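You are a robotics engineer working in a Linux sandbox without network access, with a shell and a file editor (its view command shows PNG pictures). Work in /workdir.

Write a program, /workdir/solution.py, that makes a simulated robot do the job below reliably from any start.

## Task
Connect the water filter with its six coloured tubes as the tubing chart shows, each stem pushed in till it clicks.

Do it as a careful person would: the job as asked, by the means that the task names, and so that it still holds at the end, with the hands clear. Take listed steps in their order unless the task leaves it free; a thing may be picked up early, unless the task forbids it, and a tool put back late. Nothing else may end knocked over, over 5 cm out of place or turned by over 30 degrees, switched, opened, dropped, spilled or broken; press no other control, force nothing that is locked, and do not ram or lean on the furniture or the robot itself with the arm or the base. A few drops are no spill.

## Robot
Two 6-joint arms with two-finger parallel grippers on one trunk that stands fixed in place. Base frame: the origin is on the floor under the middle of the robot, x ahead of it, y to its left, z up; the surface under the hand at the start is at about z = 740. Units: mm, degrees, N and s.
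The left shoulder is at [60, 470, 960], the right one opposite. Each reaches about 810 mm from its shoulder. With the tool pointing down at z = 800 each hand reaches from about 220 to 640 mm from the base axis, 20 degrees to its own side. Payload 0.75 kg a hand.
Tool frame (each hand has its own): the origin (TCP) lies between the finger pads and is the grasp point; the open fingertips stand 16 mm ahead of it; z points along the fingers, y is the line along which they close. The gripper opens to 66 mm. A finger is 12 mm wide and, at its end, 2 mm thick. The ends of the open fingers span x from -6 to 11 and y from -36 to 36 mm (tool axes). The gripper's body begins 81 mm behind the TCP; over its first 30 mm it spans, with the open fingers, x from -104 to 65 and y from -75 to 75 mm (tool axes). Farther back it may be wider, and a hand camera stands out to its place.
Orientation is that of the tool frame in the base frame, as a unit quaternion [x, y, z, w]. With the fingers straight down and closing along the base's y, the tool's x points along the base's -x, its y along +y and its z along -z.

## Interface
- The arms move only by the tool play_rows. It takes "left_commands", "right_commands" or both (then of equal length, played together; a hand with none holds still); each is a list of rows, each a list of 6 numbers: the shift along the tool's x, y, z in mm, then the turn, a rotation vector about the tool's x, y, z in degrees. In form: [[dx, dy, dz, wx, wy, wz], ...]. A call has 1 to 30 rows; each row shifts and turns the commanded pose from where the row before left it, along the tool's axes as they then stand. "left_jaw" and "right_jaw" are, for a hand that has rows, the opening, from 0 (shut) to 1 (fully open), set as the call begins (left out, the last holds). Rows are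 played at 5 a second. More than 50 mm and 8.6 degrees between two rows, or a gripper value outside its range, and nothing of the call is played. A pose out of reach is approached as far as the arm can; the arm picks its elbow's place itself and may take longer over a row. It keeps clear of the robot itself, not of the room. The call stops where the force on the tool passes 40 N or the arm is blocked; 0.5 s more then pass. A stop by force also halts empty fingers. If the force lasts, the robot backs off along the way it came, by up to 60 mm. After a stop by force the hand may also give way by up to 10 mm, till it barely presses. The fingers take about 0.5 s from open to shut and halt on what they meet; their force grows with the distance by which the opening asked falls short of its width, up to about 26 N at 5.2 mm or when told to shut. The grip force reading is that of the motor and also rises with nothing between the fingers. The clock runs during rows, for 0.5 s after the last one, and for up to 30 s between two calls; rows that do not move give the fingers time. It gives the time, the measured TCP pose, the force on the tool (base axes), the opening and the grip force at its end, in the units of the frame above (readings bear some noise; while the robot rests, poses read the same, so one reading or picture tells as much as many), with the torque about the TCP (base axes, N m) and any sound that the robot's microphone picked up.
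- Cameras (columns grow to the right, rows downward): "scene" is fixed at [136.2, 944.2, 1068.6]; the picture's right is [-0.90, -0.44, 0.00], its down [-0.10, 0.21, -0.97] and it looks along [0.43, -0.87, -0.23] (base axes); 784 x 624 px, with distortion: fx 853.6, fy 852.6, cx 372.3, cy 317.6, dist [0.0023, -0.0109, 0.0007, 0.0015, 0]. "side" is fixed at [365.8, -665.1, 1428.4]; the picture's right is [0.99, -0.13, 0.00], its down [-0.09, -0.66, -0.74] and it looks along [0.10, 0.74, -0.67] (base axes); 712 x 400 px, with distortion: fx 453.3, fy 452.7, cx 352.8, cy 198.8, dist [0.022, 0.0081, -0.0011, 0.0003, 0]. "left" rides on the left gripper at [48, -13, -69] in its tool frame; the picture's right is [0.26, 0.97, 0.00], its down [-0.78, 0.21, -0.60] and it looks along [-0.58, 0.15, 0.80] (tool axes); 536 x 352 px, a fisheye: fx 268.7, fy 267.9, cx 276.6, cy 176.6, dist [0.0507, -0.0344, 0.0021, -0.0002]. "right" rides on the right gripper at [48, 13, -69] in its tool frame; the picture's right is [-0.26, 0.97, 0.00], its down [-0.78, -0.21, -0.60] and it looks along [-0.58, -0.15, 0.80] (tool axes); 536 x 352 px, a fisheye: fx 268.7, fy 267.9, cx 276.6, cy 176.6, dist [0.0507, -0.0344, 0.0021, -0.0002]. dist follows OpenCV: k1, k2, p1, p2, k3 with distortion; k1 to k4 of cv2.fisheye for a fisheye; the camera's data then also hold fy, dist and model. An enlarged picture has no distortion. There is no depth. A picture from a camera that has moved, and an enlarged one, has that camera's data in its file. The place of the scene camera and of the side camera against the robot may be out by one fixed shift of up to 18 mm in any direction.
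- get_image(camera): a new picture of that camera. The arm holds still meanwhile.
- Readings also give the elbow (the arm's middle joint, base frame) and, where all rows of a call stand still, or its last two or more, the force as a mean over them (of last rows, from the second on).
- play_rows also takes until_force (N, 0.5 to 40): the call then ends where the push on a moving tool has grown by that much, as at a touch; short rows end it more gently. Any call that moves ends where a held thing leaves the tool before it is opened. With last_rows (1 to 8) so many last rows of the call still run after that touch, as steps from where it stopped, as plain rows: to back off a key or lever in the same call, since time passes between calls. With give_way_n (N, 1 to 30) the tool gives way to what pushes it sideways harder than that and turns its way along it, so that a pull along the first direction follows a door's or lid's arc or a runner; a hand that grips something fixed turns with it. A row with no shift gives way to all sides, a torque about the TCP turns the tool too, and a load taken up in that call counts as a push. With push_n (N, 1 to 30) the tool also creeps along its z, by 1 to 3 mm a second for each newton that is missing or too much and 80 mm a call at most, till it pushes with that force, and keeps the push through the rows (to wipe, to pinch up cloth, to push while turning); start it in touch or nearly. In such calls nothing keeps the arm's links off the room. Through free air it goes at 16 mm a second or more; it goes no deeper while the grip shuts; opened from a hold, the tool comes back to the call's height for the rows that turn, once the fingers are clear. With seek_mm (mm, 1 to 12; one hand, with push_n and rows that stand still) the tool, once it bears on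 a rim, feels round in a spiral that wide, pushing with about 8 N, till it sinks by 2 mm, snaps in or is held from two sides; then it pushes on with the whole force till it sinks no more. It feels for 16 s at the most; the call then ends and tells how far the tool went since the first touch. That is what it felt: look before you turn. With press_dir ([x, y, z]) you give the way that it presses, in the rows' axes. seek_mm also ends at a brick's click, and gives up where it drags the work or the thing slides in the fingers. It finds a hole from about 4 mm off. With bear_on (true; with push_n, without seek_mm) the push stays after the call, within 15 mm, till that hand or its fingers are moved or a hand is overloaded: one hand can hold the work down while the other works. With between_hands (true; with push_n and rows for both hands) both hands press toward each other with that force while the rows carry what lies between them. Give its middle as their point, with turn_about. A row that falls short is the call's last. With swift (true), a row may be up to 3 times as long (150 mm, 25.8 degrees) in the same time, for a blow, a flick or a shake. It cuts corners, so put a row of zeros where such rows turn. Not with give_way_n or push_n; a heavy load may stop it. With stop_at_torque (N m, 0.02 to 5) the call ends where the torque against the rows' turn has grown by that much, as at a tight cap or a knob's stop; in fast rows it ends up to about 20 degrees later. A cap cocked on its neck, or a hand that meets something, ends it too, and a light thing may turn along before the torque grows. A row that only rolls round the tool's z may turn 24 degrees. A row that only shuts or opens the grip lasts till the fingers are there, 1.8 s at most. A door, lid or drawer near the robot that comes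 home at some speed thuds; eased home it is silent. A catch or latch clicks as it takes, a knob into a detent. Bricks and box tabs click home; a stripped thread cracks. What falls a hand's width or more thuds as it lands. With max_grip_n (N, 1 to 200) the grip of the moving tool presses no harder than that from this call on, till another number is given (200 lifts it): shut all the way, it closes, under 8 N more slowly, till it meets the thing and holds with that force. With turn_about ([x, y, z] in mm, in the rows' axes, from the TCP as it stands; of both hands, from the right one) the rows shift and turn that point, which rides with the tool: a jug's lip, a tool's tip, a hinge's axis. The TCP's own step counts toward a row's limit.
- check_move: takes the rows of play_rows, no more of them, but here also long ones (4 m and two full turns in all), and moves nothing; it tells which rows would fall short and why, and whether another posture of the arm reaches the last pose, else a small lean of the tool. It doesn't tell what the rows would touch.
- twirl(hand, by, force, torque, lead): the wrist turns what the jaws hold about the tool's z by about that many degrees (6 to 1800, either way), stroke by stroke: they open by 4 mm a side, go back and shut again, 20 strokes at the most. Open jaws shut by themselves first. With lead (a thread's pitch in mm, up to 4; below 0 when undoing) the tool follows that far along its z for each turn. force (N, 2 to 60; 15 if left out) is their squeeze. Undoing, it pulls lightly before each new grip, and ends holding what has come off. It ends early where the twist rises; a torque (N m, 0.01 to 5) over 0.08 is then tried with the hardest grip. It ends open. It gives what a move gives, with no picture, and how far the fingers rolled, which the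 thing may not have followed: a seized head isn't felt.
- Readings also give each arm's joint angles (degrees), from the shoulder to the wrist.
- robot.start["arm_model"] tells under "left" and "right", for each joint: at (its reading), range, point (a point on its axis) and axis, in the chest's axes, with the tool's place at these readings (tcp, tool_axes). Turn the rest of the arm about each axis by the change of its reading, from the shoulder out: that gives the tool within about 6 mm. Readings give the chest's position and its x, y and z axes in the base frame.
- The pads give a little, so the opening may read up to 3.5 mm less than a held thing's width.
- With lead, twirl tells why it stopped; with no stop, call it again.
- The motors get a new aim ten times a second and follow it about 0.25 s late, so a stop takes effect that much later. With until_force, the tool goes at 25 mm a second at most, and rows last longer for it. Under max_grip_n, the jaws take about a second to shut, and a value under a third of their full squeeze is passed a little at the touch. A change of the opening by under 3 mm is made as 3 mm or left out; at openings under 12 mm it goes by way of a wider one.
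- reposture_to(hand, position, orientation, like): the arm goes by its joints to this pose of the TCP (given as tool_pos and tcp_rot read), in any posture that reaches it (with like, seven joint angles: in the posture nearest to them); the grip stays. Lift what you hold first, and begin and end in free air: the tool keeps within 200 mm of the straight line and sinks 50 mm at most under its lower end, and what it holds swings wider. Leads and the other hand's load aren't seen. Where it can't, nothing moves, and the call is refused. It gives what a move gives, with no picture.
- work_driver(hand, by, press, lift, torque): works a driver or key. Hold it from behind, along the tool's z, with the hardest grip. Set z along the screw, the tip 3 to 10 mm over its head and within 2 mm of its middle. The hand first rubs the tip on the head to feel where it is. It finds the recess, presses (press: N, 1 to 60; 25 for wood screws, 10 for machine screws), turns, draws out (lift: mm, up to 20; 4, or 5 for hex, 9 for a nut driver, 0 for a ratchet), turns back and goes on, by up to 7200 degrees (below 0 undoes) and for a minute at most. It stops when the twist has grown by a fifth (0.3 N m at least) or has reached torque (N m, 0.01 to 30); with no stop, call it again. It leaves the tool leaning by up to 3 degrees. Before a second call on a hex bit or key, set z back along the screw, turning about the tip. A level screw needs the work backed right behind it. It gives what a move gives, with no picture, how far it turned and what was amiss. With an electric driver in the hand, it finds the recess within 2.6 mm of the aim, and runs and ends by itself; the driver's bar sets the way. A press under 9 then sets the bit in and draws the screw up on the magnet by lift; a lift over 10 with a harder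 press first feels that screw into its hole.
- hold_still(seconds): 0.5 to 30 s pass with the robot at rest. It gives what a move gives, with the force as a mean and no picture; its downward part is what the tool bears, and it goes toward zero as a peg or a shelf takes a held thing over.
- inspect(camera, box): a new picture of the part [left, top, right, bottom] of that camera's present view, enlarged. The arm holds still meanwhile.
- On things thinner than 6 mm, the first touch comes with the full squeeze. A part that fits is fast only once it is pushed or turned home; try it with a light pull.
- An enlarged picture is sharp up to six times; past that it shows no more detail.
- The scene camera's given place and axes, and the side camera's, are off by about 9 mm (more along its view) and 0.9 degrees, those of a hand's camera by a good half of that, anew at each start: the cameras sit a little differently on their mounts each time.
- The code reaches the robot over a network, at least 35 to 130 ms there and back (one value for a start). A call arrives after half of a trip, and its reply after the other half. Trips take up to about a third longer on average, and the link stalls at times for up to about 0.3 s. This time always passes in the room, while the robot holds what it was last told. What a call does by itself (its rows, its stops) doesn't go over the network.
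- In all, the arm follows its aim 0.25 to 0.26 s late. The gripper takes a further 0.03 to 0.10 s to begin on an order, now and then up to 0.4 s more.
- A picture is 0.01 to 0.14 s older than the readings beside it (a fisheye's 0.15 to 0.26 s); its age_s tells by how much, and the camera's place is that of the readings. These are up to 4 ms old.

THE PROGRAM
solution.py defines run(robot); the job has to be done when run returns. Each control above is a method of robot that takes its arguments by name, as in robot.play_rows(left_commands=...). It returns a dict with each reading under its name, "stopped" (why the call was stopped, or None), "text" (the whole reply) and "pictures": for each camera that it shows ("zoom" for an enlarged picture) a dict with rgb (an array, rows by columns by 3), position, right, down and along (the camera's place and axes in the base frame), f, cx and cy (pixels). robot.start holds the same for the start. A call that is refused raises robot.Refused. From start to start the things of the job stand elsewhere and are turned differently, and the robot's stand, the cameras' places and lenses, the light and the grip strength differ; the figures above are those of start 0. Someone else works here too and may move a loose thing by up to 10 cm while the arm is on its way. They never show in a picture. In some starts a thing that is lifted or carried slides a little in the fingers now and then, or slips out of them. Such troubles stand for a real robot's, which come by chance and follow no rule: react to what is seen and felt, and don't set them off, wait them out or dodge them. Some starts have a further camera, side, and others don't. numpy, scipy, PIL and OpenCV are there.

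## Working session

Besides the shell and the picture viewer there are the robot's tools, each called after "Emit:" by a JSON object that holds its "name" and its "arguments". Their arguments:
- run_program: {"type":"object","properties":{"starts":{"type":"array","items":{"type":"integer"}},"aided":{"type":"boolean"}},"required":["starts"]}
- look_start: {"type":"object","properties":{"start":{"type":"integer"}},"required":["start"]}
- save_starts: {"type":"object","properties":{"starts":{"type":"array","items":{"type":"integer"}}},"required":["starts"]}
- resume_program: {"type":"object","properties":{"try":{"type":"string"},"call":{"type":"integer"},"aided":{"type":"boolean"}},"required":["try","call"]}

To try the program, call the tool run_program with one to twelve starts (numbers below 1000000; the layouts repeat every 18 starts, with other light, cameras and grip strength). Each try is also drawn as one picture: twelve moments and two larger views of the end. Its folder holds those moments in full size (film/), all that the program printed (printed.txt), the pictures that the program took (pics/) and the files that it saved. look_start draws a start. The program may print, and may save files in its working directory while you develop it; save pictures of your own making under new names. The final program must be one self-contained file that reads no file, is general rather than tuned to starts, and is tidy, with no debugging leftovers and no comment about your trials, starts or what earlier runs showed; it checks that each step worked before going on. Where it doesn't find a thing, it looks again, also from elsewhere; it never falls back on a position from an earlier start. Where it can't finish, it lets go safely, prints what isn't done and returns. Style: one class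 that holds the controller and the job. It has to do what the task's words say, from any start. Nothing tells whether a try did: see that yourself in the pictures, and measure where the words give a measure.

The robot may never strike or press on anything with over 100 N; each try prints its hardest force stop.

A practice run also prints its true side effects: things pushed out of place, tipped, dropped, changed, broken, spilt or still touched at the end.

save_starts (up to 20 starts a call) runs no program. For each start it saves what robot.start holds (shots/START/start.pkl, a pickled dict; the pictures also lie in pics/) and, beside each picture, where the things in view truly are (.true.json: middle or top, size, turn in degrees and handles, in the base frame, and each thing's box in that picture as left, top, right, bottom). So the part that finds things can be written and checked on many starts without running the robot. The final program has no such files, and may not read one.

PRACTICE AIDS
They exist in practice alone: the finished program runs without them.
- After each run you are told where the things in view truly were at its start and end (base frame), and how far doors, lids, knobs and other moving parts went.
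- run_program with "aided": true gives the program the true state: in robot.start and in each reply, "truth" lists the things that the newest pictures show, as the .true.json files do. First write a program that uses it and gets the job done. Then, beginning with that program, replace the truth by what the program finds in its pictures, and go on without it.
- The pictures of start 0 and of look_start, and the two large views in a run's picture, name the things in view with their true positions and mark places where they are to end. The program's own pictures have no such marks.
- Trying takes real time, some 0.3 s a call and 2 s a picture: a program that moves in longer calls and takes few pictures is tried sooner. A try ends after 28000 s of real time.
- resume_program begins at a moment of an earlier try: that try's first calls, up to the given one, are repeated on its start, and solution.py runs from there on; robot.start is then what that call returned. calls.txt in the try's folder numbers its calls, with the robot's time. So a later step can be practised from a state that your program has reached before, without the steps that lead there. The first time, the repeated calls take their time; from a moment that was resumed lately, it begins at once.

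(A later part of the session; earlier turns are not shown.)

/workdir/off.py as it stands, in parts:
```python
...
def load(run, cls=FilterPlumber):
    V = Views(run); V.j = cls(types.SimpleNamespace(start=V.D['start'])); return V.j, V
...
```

Emit:
{"name": "run_program", "arguments": {"starts": [54006,36009,36010,36011,36012,36013,36014,36015,36016,36017]}}

```text
start 54006: the program ran to its end; ended at 1193 s after 866 calls; force stops 8, the hardest at 40 N; side effects: none; picture: runs/050_start54006/film.png
truly, at the start (base frame, mm): red tube middle [305.0, 160.0, 744.0]; red stem plug middle [398.0, 205.0, 747.0], turned -84.0 degrees; red stem plug middle [406.0, 137.0, 747.0], turned -84.0 degrees; white tube middle [273.0, 341.0, 744.0]; white stem plug middle [357.0, 402.0, 747.0], turned -74.0 degrees; white stem plug middle [376.0, 337.0, 747.0], turned -73.0 degrees; green tube middle [362.0, -37.0, 747.0]; green stem plug middle [467.0, -45.0, 748.0], turned -114.0 degrees; green stem plug middle [435.0, -113.0, 748.0], turned -118.0 degrees; blue tube middle [392.0, 13.0, 744.0]; blue stem plug middle [459.0, 120.0, 747.0], turned -49.0 degrees; blue stem plug middle [517.0, 22.0, 747.0], turned -69.0 degrees; black tube middle [394.0, -191.0, 744.0]; black stem plug middle [477.0, -129.0, 747.0], turned -72.0 degrees; black stem plug middle [498.0, -194.0, 747.0], turned -72.0 degrees; yellow tube middle [422.0, -344.0, 752.0]
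truly, at the end (base frame, mm): red tube middle [470.0, 326.0, 773.0]; red stem plug middle [567.0, 370.0, 785.0], turned -90.0 degrees; red stem plug middle [567.0, 285.0, 785.0], turned -90.0 degrees; white tube middle [470.0, 198.0, 772.0]; white stem plug middle [567.0, 235.0, 785.0], turned -90.0 degrees; white stem plug middle [567.0, 165.0, 785.0], turned -90.0 degrees; green tube middle [470.0, 77.0, 774.0]; green stem plug middle [567.0, 115.0, 785.0], turned -91.0 degrees; green stem plug middle [567.0, 45.0, 785.0], turned -90.0 degrees; blue tube middle [465.0, -114.0, 767.0]; blue stem plug middle [566.0, -5.0, 785.0], turned -89.0 degrees; blue stem plug middle [567.0, -220.0, 785.0], turned -91.0 degrees; black tube middle [499.0, -55.0, 797.0]; black stem plug middle [567.0, -55.0, 785.0], turned -89.0 degrees; black stem plug middle [567.0, -135.0, 785.0], turned -91.0 degrees; yellow tube middle [469.0, -314.0, 765.0]

start 36009: the program ran to its end; ended at 1254 s after 881 calls; force stops 2, the hardest at 40 N; side effects: none; picture: runs/050_start36009/film.png
truly, at the start (base frame, mm): red tube middle [348.0, 308.0, 744.0]; red stem plug middle [450.0, 327.0, 747.0], turned -98.0 degrees; red stem plug middle [440.0, 260.0, 747.0], turned -98.0 degrees; white tube middle [356.0, 470.0, 744.0]; white stem plug middle [458.0, 490.0, 747.0], turned -98.0 degrees; white stem plug middle [448.0, 423.0, 747.0], turned -98.0 degrees; green tube middle [321.0, 49.0, 746.0]; green stem plug middle [419.0, 33.0, 748.0], turned -118.0 degrees; green stem plug middle [405.0, -2.0, 748.0], turned -103.0 degrees; blue tube middle [358.0, 91.0, 744.0]; blue stem plug middle [427.0, 186.0, 747.0], turned -53.0 degrees; blue stem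 plug middle [473.0, 129.0, 747.0], turned -56.0 degrees; black tube middle [265.0, -34.0, 744.0]; black stem plug middle [369.0, -39.0, 747.0], turned -113.0 degrees; black stem plug middle [343.0, -102.0, 747.0], turned -113.0 degrees; yellow tube middle [386.0, -290.0, 752.0]
truly, at the end (base frame, mm): red tube middle [420.0, 378.0, 774.0]; red stem plug middle [517.0, 420.0, 785.0], turned -90.0 degrees; red stem plug middle [517.0, 335.0, 785.0], turned -90.0 degrees; white tube middle [420.0, 249.0, 772.0]; white stem plug middle [517.0, 285.0, 785.0], turned -90.0 degrees; white stem plug middle [517.0, 215.0, 785.0], turned -90.0 degrees; green tube middle [420.0, 128.0, 774.0]; green stem plug middle [517.0, 165.0, 785.0], turned -89.0 degrees; green stem plug middle [517.0, 95.0, 785.0], turned -90.0 degrees; blue tube middle [416.0, -62.0, 767.0]; blue stem plug middle [517.0, 45.0, 785.0], turned -90.0 degrees; blue stem plug middle [517.0, -170.0, 785.0], turned -90.0 degrees; black tube middle [420.0, -43.0, 773.0]; black stem plug middle [517.0, -5.0, 785.0], turned -89.0 degrees; black stem plug middle [517.0, -85.0, 785.0], turned -90.0 degrees; yellow tube middle [420.0, -261.0, 765.0]

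start 36010: the program ran to its end; ended at 1688 s after 1201 calls; force stops 6, the hardest at 44 N; side effects: none; picture: runs/050_start36010/film.png
truly, at the start (base frame, mm): red tube middle [262.0, 223.0, 744.0]; red stem plug middle [361.0, 255.0, 747.0], turned -91.0 degrees; red stem plug middle [359.0, 187.0, 747.0], turned -91.0 degrees; white tube middle [307.0, 391.0, 744.0]; white stem plug middle [404.0, 427.0, 747.0], turned -89.0 degrees; white stem plug middle [406.0, 359.0, 747.0], turned -89.0 degrees; green tube middle [252.0, -12.0, 744.0]; green stem plug middle [338.0, 46.0, 747.0], turned -75.0 degrees; green stem plug middle [355.0, -20.0, 747.0], turned -75.0 degrees; blue tube middle [307.0, 33.0, 745.0]; blue stem plug middle [422.0, 65.0, 747.0], turned -91.0 degrees; blue stem plug middle [419.0, -3.0, 747.0], turned -90.0 degrees; black tube middle [322.0, -202.0, 744.0]; black stem plug middle [403.0, -137.0, 747.0], turned -70.0 degrees; black stem plug middle [426.0, -201.0, 747.0], turned -70.0 degrees; yellow tube middle [320.0, -354.0, 752.0]
truly, at the end (base frame, mm): red tube middle [369.0, 329.0, 780.0]; red stem plug middle [467.0, 285.0, 785.0], turned 90.0 degrees; red stem plug middle [467.0, 370.0, 785.0], turned 91.0 degrees; white tube middle [369.0, 199.0, 774.0]; white stem plug middle [466.0, 235.0, 785.0], turned -89.0 degrees; white stem plug middle [467.0, 165.0, 785.0], turned -90.0 degrees; green tube middle [369.0, 79.0, 774.0]; green stem plug middle [467.0, 115.0, 785.0], turned -89.0 degrees; green stem plug middle [467.0, 45.0, 785.0], turned -90.0 degrees; blue tube middle [365.0, -115.0, 770.0]; blue stem plug middle [467.0, -5.0, 785.0], turned -89.0 degrees; blue stem plug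 middle [467.0, -220.0, 785.0], turned -91.0 degrees; black tube middle [371.0, -91.0, 770.0]; black stem plug middle [467.0, -55.0, 785.0], turned -90.0 degrees; black stem plug middle [467.0, -135.0, 785.0], turned -90.0 degrees; yellow tube middle [369.0, -314.0, 766.0]

start 36011: the program ran to its end; ended at 1289 s after 885 calls; force stops 4, the hardest at 40 N; side effects: none; picture: runs/050_start36011/film.png
truly, at the start (base frame, mm): red tube middle [427.0, 165.0, 748.0]; red stem plug middle [510.0, 224.0, 747.0], turned -72.0 degrees; red stem plug middle [531.0, 159.0, 747.0], turned -72.0 degrees; white tube middle [397.0, 319.0, 744.0]; white stem plug middle [489.0, 366.0, 747.0], turned -82.0 degrees; white stem plug middle [498.0, 299.0, 747.0], turned -82.0 degrees; green tube middle [370.0, 49.0, 744.0]; green stem plug middle [474.0, 49.0, 747.0], turned -109.0 degrees; green stem plug middle [452.0, -16.0, 747.0], turned -109.0 degrees; blue tube middle [318.0, 163.0, 744.0]; blue stem plug middle [436.0, 174.0, 747.0], turned -102.0 degrees; blue stem plug middle [422.0, 108.0, 747.0], turned -102.0 degrees; black tube middle [401.0, -199.0, 744.0]; black stem plug middle [487.0, -141.0, 747.0], turned -75.0 degrees; black stem plug middle [504.0, -207.0, 747.0], turned -75.0 degrees; yellow tube middle [428.0, -365.0, 752.0]
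truly, at the end (base frame, mm): red tube middle [470.0, 330.0, 778.0]; red stem plug middle [567.0, 370.0, 785.0], turned -90.0 degrees; red stem plug middle [567.0, 285.0, 785.0], turned -90.0 degrees; white tube middle [470.0, 199.0, 774.0]; white stem plug middle [567.0, 235.0, 785.0], turned -90.0 degrees; white stem plug middle [567.0, 165.0, 785.0], turned -90.0 degrees; green tube middle [470.0, 77.0, 774.0]; green stem plug middle [567.0, 115.0, 785.0], turned -91.0 degrees; green stem plug middle [567.0, 45.0, 785.0], turned -90.0 degrees; blue tube middle [466.0, -114.0, 770.0]; blue stem plug middle [567.0, -5.0, 785.0], turned -88.0 degrees; blue stem plug middle [567.0, -220.0, 785.0], turned -90.0 degrees; black tube middle [471.0, -88.0, 771.0]; black stem plug middle [567.0, -55.0, 785.0], turned -90.0 degrees; black stem plug middle [567.0, -135.0, 785.0], turned -90.0 degrees; yellow tube middle [470.0, -312.0, 765.0]

start 36012: the program ran to its end; ended at 1381 s after 922 calls; force stops 5, the hardest at 40 N; side effects: none; picture: runs/050_start36012/film.png
truly, at the start (base frame, mm): red tube middle [318.0, 402.0, 744.0]; red stem plug middle [421.0, 389.0, 747.0], turned -116.0 degrees; red stem plug middle [391.0, 328.0, 747.0], turned -116.0 degrees; white tube middle [390.0, 433.0, 748.0]; white stem plug middle [461.0, 499.0, 747.0], turned -57.0 degrees; white stem plug middle [498.0, 442.0, 747.0], turned -57.0 degrees; green tube middle [416.0, 75.0, 744.0]; green stem plug middle [512.0, 114.0, 747.0], turned -87.0 degrees; green stem plug middle [515.0, 47.0, 747.0], turned -87.0 degrees; blue tube middle [364.0, 257.0, 744.0]; blue stem plug middle [480.0, 283.0, 747.0], turned -94.0 degrees; blue stem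 plug middle [475.0, 215.0, 747.0], turned -94.0 degrees; black tube middle [372.0, -79.0, 744.0]; black stem plug middle [464.0, -30.0, 747.0], turned -81.0 degrees; black stem plug middle [474.0, -97.0, 747.0], turned -81.0 degrees; yellow tube middle [432.0, -227.0, 752.0]
truly, at the end (base frame, mm): red tube middle [470.0, 427.0, 774.0]; red stem plug middle [567.0, 470.0, 785.0], turned -90.0 degrees; red stem plug middle [567.0, 385.0, 785.0], turned -90.0 degrees; white tube middle [472.0, 317.0, 776.0]; white stem plug middle [567.0, 335.0, 785.0], turned -90.0 degrees; white stem plug middle [567.0, 265.0, 785.0], turned -90.0 degrees; green tube middle [470.0, 179.0, 773.0]; green stem plug middle [567.0, 215.0, 785.0], turned -90.0 degrees; green stem plug middle [567.0, 145.0, 785.0], turned -90.0 degrees; blue tube middle [466.0, -10.0, 768.0]; blue stem plug middle [567.0, 95.0, 785.0], turned -90.0 degrees; blue stem plug middle [567.0, -120.0, 785.0], turned -91.0 degrees; black tube middle [470.0, 5.0, 773.0]; black stem plug middle [567.0, 45.0, 785.0], turned -90.0 degrees; black stem plug middle [567.0, -35.0, 785.0], turned -89.0 degrees; yellow tube middle [470.0, -212.0, 765.0]

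start 36013: the program ran to its end; ended at 1180 s after 848 calls; force stops 1, the hardest at 40 N; side effects: none; picture: runs/050_start36013/film.png
truly, at the start (base frame, mm): red tube middle [369.0, 337.0, 744.0]; red stem plug middle [460.0, 386.0, 747.0], turned -81.0 degrees; red stem plug middle [471.0, 319.0, 747.0], turned -81.0 degrees; white tube middle [304.0, 508.0, 744.0]; white stem plug middle [406.0, 531.0, 747.0], turned -96.0 degrees; white stem plug middle [398.0, 463.0, 747.0], turned -96.0 degrees; green tube middle [386.0, 115.0, 746.0]; green stem plug middle [486.0, 141.0, 747.0], turned -95.0 degrees; green stem plug middle [482.0, 75.0, 748.0], turned -94.0 degrees; blue tube middle [306.0, 166.0, 744.0]; blue stem plug middle [425.0, 201.0, 747.0], turned -89.0 degrees; blue stem plug middle [413.0, 111.0, 747.0], turned -100.0 degrees; black tube middle [301.0, 79.0, 748.0]; black stem plug middle [397.0, 56.0, 748.0], turned -122.0 degrees; black stem plug middle [382.0, 18.0, 748.0], turned -109.0 degrees; yellow tube middle [391.0, -234.0, 752.0]
truly, at the end (base frame, mm): red tube middle [420.0, 427.0, 772.0]; red stem plug middle [517.0, 470.0, 785.0], turned -91.0 degrees; red stem plug middle [517.0, 385.0, 785.0], turned -90.0 degrees; white tube middle [420.0, 300.0, 773.0]; white stem plug middle [517.0, 335.0, 785.0], turned -90.0 degrees; white stem plug middle [517.0, 265.0, 785.0], turned -90.0 degrees; green tube middle [420.0, 179.0, 773.0]; green stem plug middle [517.0, 215.0, 785.0], turned -90.0 degrees; green stem plug middle [517.0, 145.0, 785.0], turned -90.0 degrees; blue tube middle [415.0, -15.0, 772.0]; blue stem plug middle [517.0, 95.0, 785.0], turned -89.0 degrees; blue stem plug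 middle [517.0, -120.0, 785.0], turned -90.0 degrees; black tube middle [420.0, 8.0, 772.0]; black stem plug middle [517.0, 45.0, 785.0], turned -90.0 degrees; black stem plug middle [517.0, -35.0, 785.0], turned -90.0 degrees; yellow tube middle [420.0, -210.0, 765.0]

start 36014: the program ran to its end; ended at 1562 s after 1118 calls; force stops 12, the hardest at 40 N; side effects: none; picture: runs/050_start36014/film.png
truly, at the start (base frame, mm): red tube middle [269.0, 142.0, 744.0]; red stem plug middle [360.0, 192.0, 747.0], turned -80.0 degrees; red stem plug middle [371.0, 125.0, 747.0], turned -80.0 degrees; white tube middle [393.0, 293.0, 744.0]; white stem plug middle [488.0, 333.0, 747.0], turned -87.0 degrees; white stem plug middle [492.0, 265.0, 747.0], turned -87.0 degrees; green tube middle [436.0, -56.0, 744.0]; green stem plug middle [533.0, -20.0, 747.0], turned -89.0 degrees; green stem plug middle [534.0, -88.0, 747.0], turned -89.0 degrees; blue tube middle [376.0, 213.0, 748.0]; blue stem plug middle [491.0, 189.0, 747.0], turned -120.0 degrees; blue stem plug middle [457.0, 130.0, 747.0], turned -120.0 degrees; black tube middle [429.0, -196.0, 744.0]; black stem plug middle [530.0, -171.0, 747.0], turned -95.0 degrees; black stem plug middle [523.0, -238.0, 747.0], turned -95.0 degrees; yellow tube middle [421.0, -337.0, 752.0]
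truly, at the end (base frame, mm): red tube middle [470.0, 327.0, 774.0]; red stem plug middle [567.0, 370.0, 785.0], turned -90.0 degrees; red stem plug middle [567.0, 285.0, 785.0], turned -90.0 degrees; white tube middle [470.0, 199.0, 774.0]; white stem plug middle [567.0, 235.0, 785.0], turned -90.0 degrees; white stem plug middle [567.0, 165.0, 785.0], turned -90.0 degrees; green tube middle [471.0, 76.0, 774.0]; green stem plug middle [567.0, 115.0, 785.0], turned -91.0 degrees; green stem plug middle [567.0, 45.0, 785.0], turned -90.0 degrees; blue tube middle [464.0, -114.0, 781.0]; blue stem plug middle [566.0, -5.0, 785.0], turned -88.0 degrees; blue stem plug middle [567.0, -220.0, 785.0], turned -90.0 degrees; black tube middle [470.0, -93.0, 772.0]; black stem plug middle [567.0, -55.0, 785.0], turned -89.0 degrees; black stem plug middle [567.0, -135.0, 785.0], turned -90.0 degrees; yellow tube middle [469.0, -314.0, 766.0]

start 36015: the program ran to its end; ended at 1294 s after 924 calls; force stops 3, the hardest at 40 N; side effects: none; picture: runs/050_start36015/film.png
truly, at the start (base frame, mm): red tube middle [424.0, 106.0, 744.0]; red stem plug middle [497.0, 174.0, 747.0], turned -60.0 degrees; red stem plug middle [531.0, 115.0, 747.0], turned -60.0 degrees; white tube middle [411.0, 264.0, 744.0]; white stem plug middle [477.0, 344.0, 747.0], turned -59.0 degrees; white stem plug middle [512.0, 286.0, 747.0], turned -59.0 degrees; green tube middle [328.0, -81.0, 744.0]; green stem plug middle [429.0, -79.0, 747.0], turned -109.0 degrees; green stem plug middle [413.0, -143.0, 747.0], turned -108.0 degrees; blue tube middle [286.0, 27.0, 746.0]; blue stem plug middle [392.0, 57.0, 750.0], turned 117.0 degrees; blue stem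 plug middle [394.0, 30.0, 751.0], turned 81.0 degrees; black tube middle [417.0, -296.0, 744.0]; black stem plug middle [495.0, -227.0, 747.0], turned -68.0 degrees; black stem plug middle [520.0, -290.0, 747.0], turned -68.0 degrees; yellow tube middle [430.0, -444.0, 752.0]
truly, at the end (base frame, mm): red tube middle [471.0, 237.0, 772.0]; red stem plug middle [567.0, 270.0, 785.0], turned -90.0 degrees; red stem plug middle [567.0, 185.0, 785.0], turned -90.0 degrees; white tube middle [470.0, 97.0, 774.0]; white stem plug middle [567.0, 135.0, 785.0], turned -90.0 degrees; white stem plug middle [567.0, 65.0, 785.0], turned -90.0 degrees; green tube middle [469.0, -20.0, 773.0]; green stem plug middle [567.0, 15.0, 785.0], turned -92.0 degrees; green stem plug middle [566.0, -55.0, 785.0], turned -89.0 degrees; blue tube middle [465.0, -213.0, 777.0]; blue stem plug middle [567.0, -320.0, 785.0], turned 90.0 degrees; blue stem plug middle [567.0, -105.0, 785.0], turned 90.0 degrees; black tube middle [470.0, -195.0, 772.0]; black stem plug middle [567.0, -155.0, 785.0], turned -90.0 degrees; black stem plug middle [567.0, -235.0, 785.0], turned -90.0 degrees; yellow tube middle [470.0, -412.0, 765.0]

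start 36016: the program ran to its end; ended at 1202 s after 834 calls; force stops 7, the hardest at 40 N; side effects: none; picture: runs/050_start36016/film.png
truly, at the start (base frame, mm): red tube middle [388.0, 276.0, 744.0]; red stem plug middle [492.0, 276.0, 747.0], turned -109.0 degrees; red stem plug middle [469.0, 212.0, 747.0], turned -109.0 degrees; white tube middle [344.0, 382.0, 744.0]; white stem plug middle [440.0, 421.0, 747.0], turned -87.0 degrees; white stem plug middle [443.0, 353.0, 747.0], turned -87.0 degrees; green tube middle [354.0, -41.0, 746.0]; green stem plug middle [420.0, 33.0, 747.0], turned -62.0 degrees; green stem plug middle [449.0, -8.0, 753.0], turned -52.0 degrees; blue tube middle [386.0, 82.0, 744.0]; blue stem plug middle [488.0, 142.0, 747.0], turned -76.0 degrees; blue stem plug middle [504.0, 76.0, 747.0], turned -76.0 degrees; black tube middle [415.0, -49.0, 744.0]; black stem plug middle [518.0, -56.0, 747.0], turned -114.0 degrees; black stem plug middle [492.0, -119.0, 747.0], turned -113.0 degrees; yellow tube middle [418.0, -336.0, 752.0]
truly, at the end (base frame, mm): red tube middle [470.0, 326.0, 772.0]; red stem plug middle [566.0, 370.0, 785.0], turned -90.0 degrees; red stem plug middle [567.0, 285.0, 785.0], turned -90.0 degrees; white tube middle [470.0, 199.0, 772.0]; white stem plug middle [567.0, 235.0, 785.0], turned -90.0 degrees; white stem plug middle [567.0, 165.0, 785.0], turned -90.0 degrees; green tube middle [470.0, 77.0, 774.0]; green stem plug middle [567.0, 115.0, 785.0], turned -90.0 degrees; green stem plug middle [567.0, 45.0, 785.0], turned -90.0 degrees; blue tube middle [465.0, -114.0, 771.0]; blue stem plug middle [567.0, -5.0, 785.0], turned -89.0 degrees; blue stem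 plug middle [566.0, -220.0, 785.0], turned -91.0 degrees; black tube middle [471.0, -88.0, 771.0]; black stem plug middle [567.0, -55.0, 785.0], turned -89.0 degrees; black stem plug middle [567.0, -135.0, 785.0], turned -90.0 degrees; yellow tube middle [469.0, -315.0, 766.0]

start 36017: the program ran to its end; ended at 1363 s after 988 calls; force stops 7, the hardest at 40 N; side effects: none; picture: runs/050_start36017/film.png
truly, at the start (base frame, mm): red tube middle [287.0, 203.0, 744.0]; red stem plug middle [379.0, 250.0, 747.0], turned -82.0 degrees; red stem plug middle [389.0, 183.0, 747.0], turned -82.0 degrees; white tube middle [426.0, 415.0, 744.0]; white stem plug middle [527.0, 439.0, 747.0], turned -96.0 degrees; white stem plug middle [520.0, 371.0, 747.0], turned -96.0 degrees; green tube middle [380.0, -52.0, 748.0]; green stem plug middle [455.0, 17.0, 748.0], turned -66.0 degrees; green stem plug middle [481.0, -36.0, 748.0], turned -61.0 degrees; blue tube middle [347.0, 128.0, 744.0]; blue stem plug middle [467.0, 148.0, 747.0], turned -103.0 degrees; blue stem plug middle [451.0, 81.0, 747.0], turned -103.0 degrees; black tube middle [333.0, -123.0, 745.0]; black stem plug middle [433.0, -116.0, 749.0], turned -104.0 degrees; black stem plug middle [426.0, -161.0, 747.0], turned -94.0 degrees; yellow tube middle [435.0, -350.0, 752.0]
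truly, at the end (base frame, mm): red tube middle [470.0, 326.0, 774.0]; red stem plug middle [567.0, 370.0, 785.0], turned -89.0 degrees; red stem plug middle [567.0, 285.0, 785.0], turned -90.0 degrees; white tube middle [469.0, 198.0, 774.0]; white stem plug middle [567.0, 235.0, 785.0], turned -89.0 degrees; white stem plug middle [566.0, 165.0, 785.0], turned -90.0 degrees; green tube middle [470.0, 76.0, 775.0]; green stem plug middle [567.0, 115.0, 785.0], turned -89.0 degrees; green stem plug middle [567.0, 45.0, 785.0], turned -90.0 degrees; blue tube middle [465.0, -118.0, 770.0]; blue stem plug middle [566.0, -5.0, 785.0], turned -89.0 degrees; blue stem plug middle [567.0, -220.0, 785.0], turned -91.0 degrees; black tube middle [470.0, -90.0, 771.0]; black stem plug middle [567.0, -55.0, 785.0], turned -90.0 degrees; black stem plug middle [567.0, -135.0, 785.0], turned -90.0 degrees; yellow tube middle [470.0, -311.0, 764.0]
```

```bash
cd /workdir && cat v_end.py && for d in runs/050_*; do echo $d $(wc -c < $d/printed.txt); done; ls runs/050_start54006 runs/050_start54006/film; cmp solution.py core_final2.py && echo same
```

```text
import glob, json, cv2, numpy as np
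sup = {1008:(521,420),1009:(571,370),1010:(521,270),1011:(571,370),1012:(521,370),1013:(571,420),1014:(571,370),1015:(571,420),1016:(521,320),1017:(521,420),1018:(471,370),1019:(571,370),
2028:(571,470),2029:(521,470),2030:(571,370),2031:(571,270),2032:(571,370),2033:(571,370)}
tiles=[]
for s,(x,y) in sup.items():
    d=glob.glob(f'runs/0[34]*_start{s}')[0]
    js=sorted(glob.glob(d+'/pics/*_zoom.json'),key=lambda p:int(p.split('/')[-1].split('_')[0]))[-7:]
    P=np.array([x-15,y-615,785.])
    best=None
    for j in js:
        c=json.load(open(j)); v=P-np.array(c['position'])
        u=np.array([v@c['right'],v@c['down']])/(v@c['along'])*c['f']+[c['cx'],c['cy']]
        im=cv2.imread(j[:-5]+'.png')
        m=min(u[0],u[1],im.shape[1]-u[0],im.shape[0]-u[1])
        key=abs(c['position'][1]-P[1])+1000*(m<40)
        if best is None or key<best[0]: best=(key,im,u)
    _,im,u=best
    t=cv2.getRectSubPix(im,(130,130),(float(u[0]),float(u[1])))
    t=cv2.resize(t,(260,260),interpolation=cv2.INTER_CUBIC)
    cv2.putText(t,str(s),(4,18),0,0.6,(255,255,255),2); tiles.append(t)
cv2.imwrite('v/yellow_end.png',np.vstack([np.hstack(tiles[i:i+6]) for i in (0,6,12)]))
runs/050_start36009 0
runs/050_start36010 0
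runs/050_start36011 0
runs/050_start36012 0
runs/050_start36013 0
runs/050_start36014 0
runs/050_start36015 0
runs/050_start36016 0
runs/050_start36017 0
runs/050_start54006 0
runs/050_start54006:
calls.txt
film
film.png
pics
printed.txt
solution.py

runs/050_start54006/film:
00_0s.png
01_39s.png
02_84s.png
03_132s.png
04_186s.png
05_271s.png
06_435s.png
07_599s.png
08_781s.png
09_918s.png
10_1075s.png
11_1193s.png
same
```

View /workdir/runs/050_start54006/film.png

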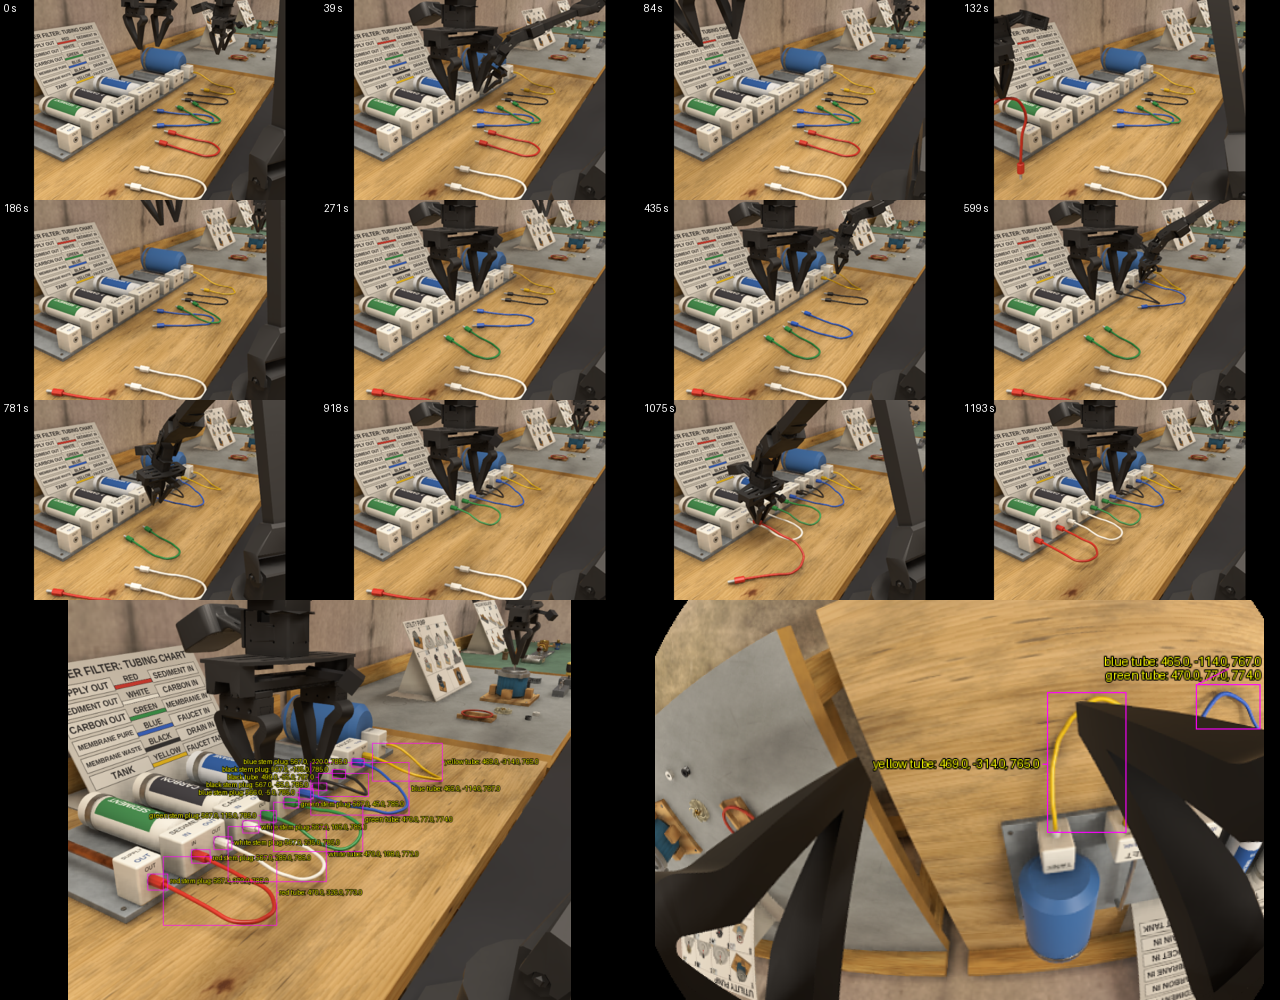

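```bash
cd /workdir && cat > v_end2.py <<'EOF'
import glob, json, cv2, numpy as np
sup = {54006:(571,370),36009:(521,420),36010:(471,370),36011:(571,370),36012:(571,470),36013:(521,470),36014:(571,370),36015:(571,270),36016:(571,370),36017:(571,370)}
def tile(s,P,size,out,rank=0):
    d=glob.glob(f'runs/050_start{s}')[0]
    js=sorted(glob.glob(d+'/pics/*_zoom.json'),key=lambda p:int(p.split('/')[-1].split('_')[0]))[-7:]
    L=[]
    for j in js:
        c=json.load(open(j)); v=P-np.array(c['position'])
        u=np.array([v@c['right'],v@c['down']])/(v@c['along'])*c['f']+[c['cx'],c['cy']]
        im=cv2.imread(j[:-5]+'.png')
        m=min(u[0],u[1],im.shape[1]-u[0],im.shape[0]-u[1])
        L.append((abs(c['position'][1]-P[1])+1000*(m<40),im,u))
    _,im,u=sorted(L,key=lambda a:a[0])[rank]
    t=cv2.resize(cv2.getRectSubPix(im,(size,size),(float(u[0]),float(u[1]))),(out,out),interpolation=cv2.INTER_CUBIC)
    cv2.putText(t,str(s),(4,18),0,0.6,(255,255,255),2); return t
T=[tile(s,np.array([x-15,y-615,785.]),130,300) for s,(x,y) in sup.items()]
B=[tile(54006,np.array([500,-90,785.]),380,500,r) for r in range(3)]
cv2.imwrite('v/yellow_end.png',np.vstack([np.hstack(T[:5]),np.hstack(T[5:]),np.hstack(B)]))
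EOF
python3 v_end2.py
```

```text
(no output)
```

View /workdir/v/yellow_end.png

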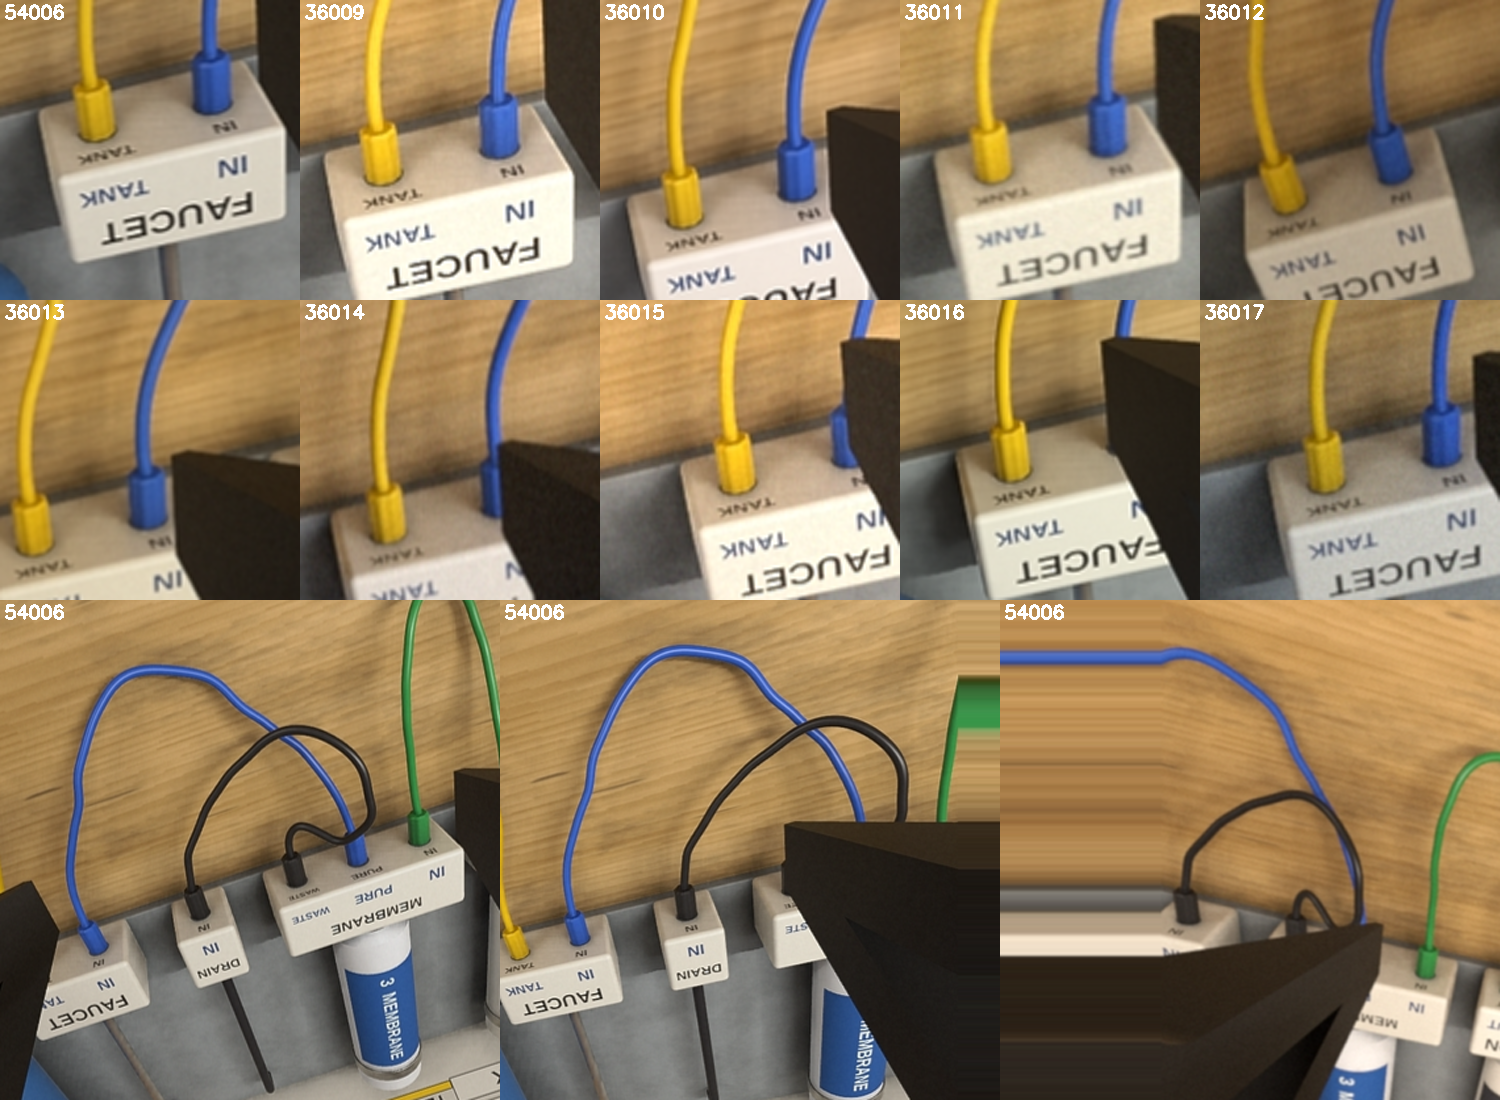

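```bash
cd /workdir && grep -n "#" solution.py | cut -c1-150; grep -n "^class \|^def \|^import\|^from" solution.py; tail -5 solution.py; python3 -m pyflakes solution.py 2>&1 | head
```

```text
22:STAND = 1129.0  # the least sum of x and z at which the gripper's body clears the edge of the robot's stand
26:# Degrees by which a joint rests off its command after turning up or down, and their growth per mm of reach.
29:SAG = np.array([0, 0.0025, 0.0003, 0, 0, 0])  # degrees per mm of reach
30:STIFFNESS = np.array([2500, 2900, 3700, 1300, 2300, 300])  # N mm per degree
32:# The grip's axes are the tool's with x forward and z up toward the wrist.
35:# The board frame: origin on the table under the supply port, x into the ports, y to the left, z up.
41:TABLE = np.array([[-345.0, -850, 0], [-8, 232, 0]])  # the part in front of the board
42:RING_EDGES = ((8.5, 1.0), (5.5, -1.0), (4.0, 0.5))  # radii in a port's face, and how much brighter it gets outward
44:# The tubing chart, by the ports' places in the row. The yellow tube comes fixed to the tank.
46:# Ports are served from right to left, but the black tube comes before the blue one, whose loop surrounds it,
47:# and begins with the port that is harder to reach.
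49:# Loose tubes wait side by side in that order, so that none is dragged over another or ends up under a loop.
52:LEGS = {'red': 150, 'white': 150, 'green': 150, 'blue': 178, 'black': 150}  # from the middle of the bend to a plug
53:# A survey takes a row of pictures, given by the x it aims at, the hand's lean and the y of its first picture.
55:BOARD_GUESS = np.array([520.0, 370.0, 740.0])  # in the base frame; only where the search for the ports begins
57:# A plug is given by the middle of its body and its yaw and pitch; lengths run from there toward the stem's tip.
60:FINGER_ROOM = 34.5  # from the stem's tip back to the fingers' middle at the blocks' top, for the stem to go home
62:# Offsets of the aim, sideways and upward, for successive approaches to a port, and the forces that follow.
65:FOLLOW_THROUGH = 1.6  # from where a stem clicks to the bottom of its port
66:FIRM_PUSHES = 3  # after so many, a stem that is in to its shoulder counts as home even if no click was heard
68:# How far each part of a hand's calibration may be out: board shift and turn, joints, tool shift and turn.
72:# Lean and roll are the hand's angles about the thing held; shift is how far ahead of its middle it is gripped.
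73:# With an entry, the fingers come down that much farther ahead and slide back, pushing aside what hangs over it.
172:    # ---------------------------------------------------------------- arm model
217:    # ---------------------------------------------------------------- motion
229:            rows.append([*row[:3, 3].round(1), *np.degrees(turn_vector(row)).round(2)])  # as the robot rounds them
309:    # ---------------------------------------------------------------- cameras
388:    # ---------------------------------------------------------------- ports
490:    # ---------------------------------------------------------------- plugs
679:            # The stem is in a port or lost against the blocks.
684:        # In the gripper's shadow, colours tell less and edges are fainter.
707:    # ---------------------------------------------------------------- getting to know the scene
777:    # ---------------------------------------------------------------- planning
941:            # The yaw is counted so that turning it back to zero leaves no loop in the tube.
972:                # A tube with one end home tends to spring back from where it is put.
980:    # ---------------------------------------------------------------- sorting the loose tubes
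1062:        # The stems first meet the table while the hand draws back, so that the legs trail instead of buckling.
1113:    # ---------------------------------------------------------------- taking and laying down
1176:                self.play(hand, self.holding_aim(hand))  # fingers that press on the table jam as they shut
1205:    # ---------------------------------------------------------------- plugging in
1237:        # Where the nearer finger would hide the port, the hand stands aside to peer past it.
1279:            # A stem that meets the face early is farther from the camera, and so lower, than it looked.
1295:                # The stem didn't spring in, as where the fingers meet the block: it needs one push with a new grip.
1332:    # ---------------------------------------------------------------- the job
7:from collections import Counter, namedtuple
8:from itertools import product
10:import cv2
11:import numpy as np
12:from scipy.optimize import least_squares
13:from scipy.sparse.csgraph import connected_components
14:from scipy.spatial import cKDTree
15:from scipy.spatial.transform import Rotation
77:def turn(vector):
81:def turn_vector(matrix):
85:def frame(rotation=np.eye(3), position=(0, 0, 0)):
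91:def moved(pose, shift):
95:def carry(pose, points):
99:def unit(vectors):
103:def attitude(yaw=0.0, lean=0.0, roll=0.0):
108:def ramp(values, low, high):
112:def heading(yaw, pitch):
116:def project(view, points):
121:def sample(image, pixels, outside=0.0):
127:def blur(image, width):
131:def yaw_of(vector):
135:def evolve(score, start, spread, scales, size=200, rounds=8):
151:class FilterPlumber:
1367:def run(robot):
                print(f'Not done: the {colour} tube is not home in the {PORT_NAMES[port]} port.')


def run(robot):
    FilterPlumber(robot).work()
python3.13: No module named pyflakes
```

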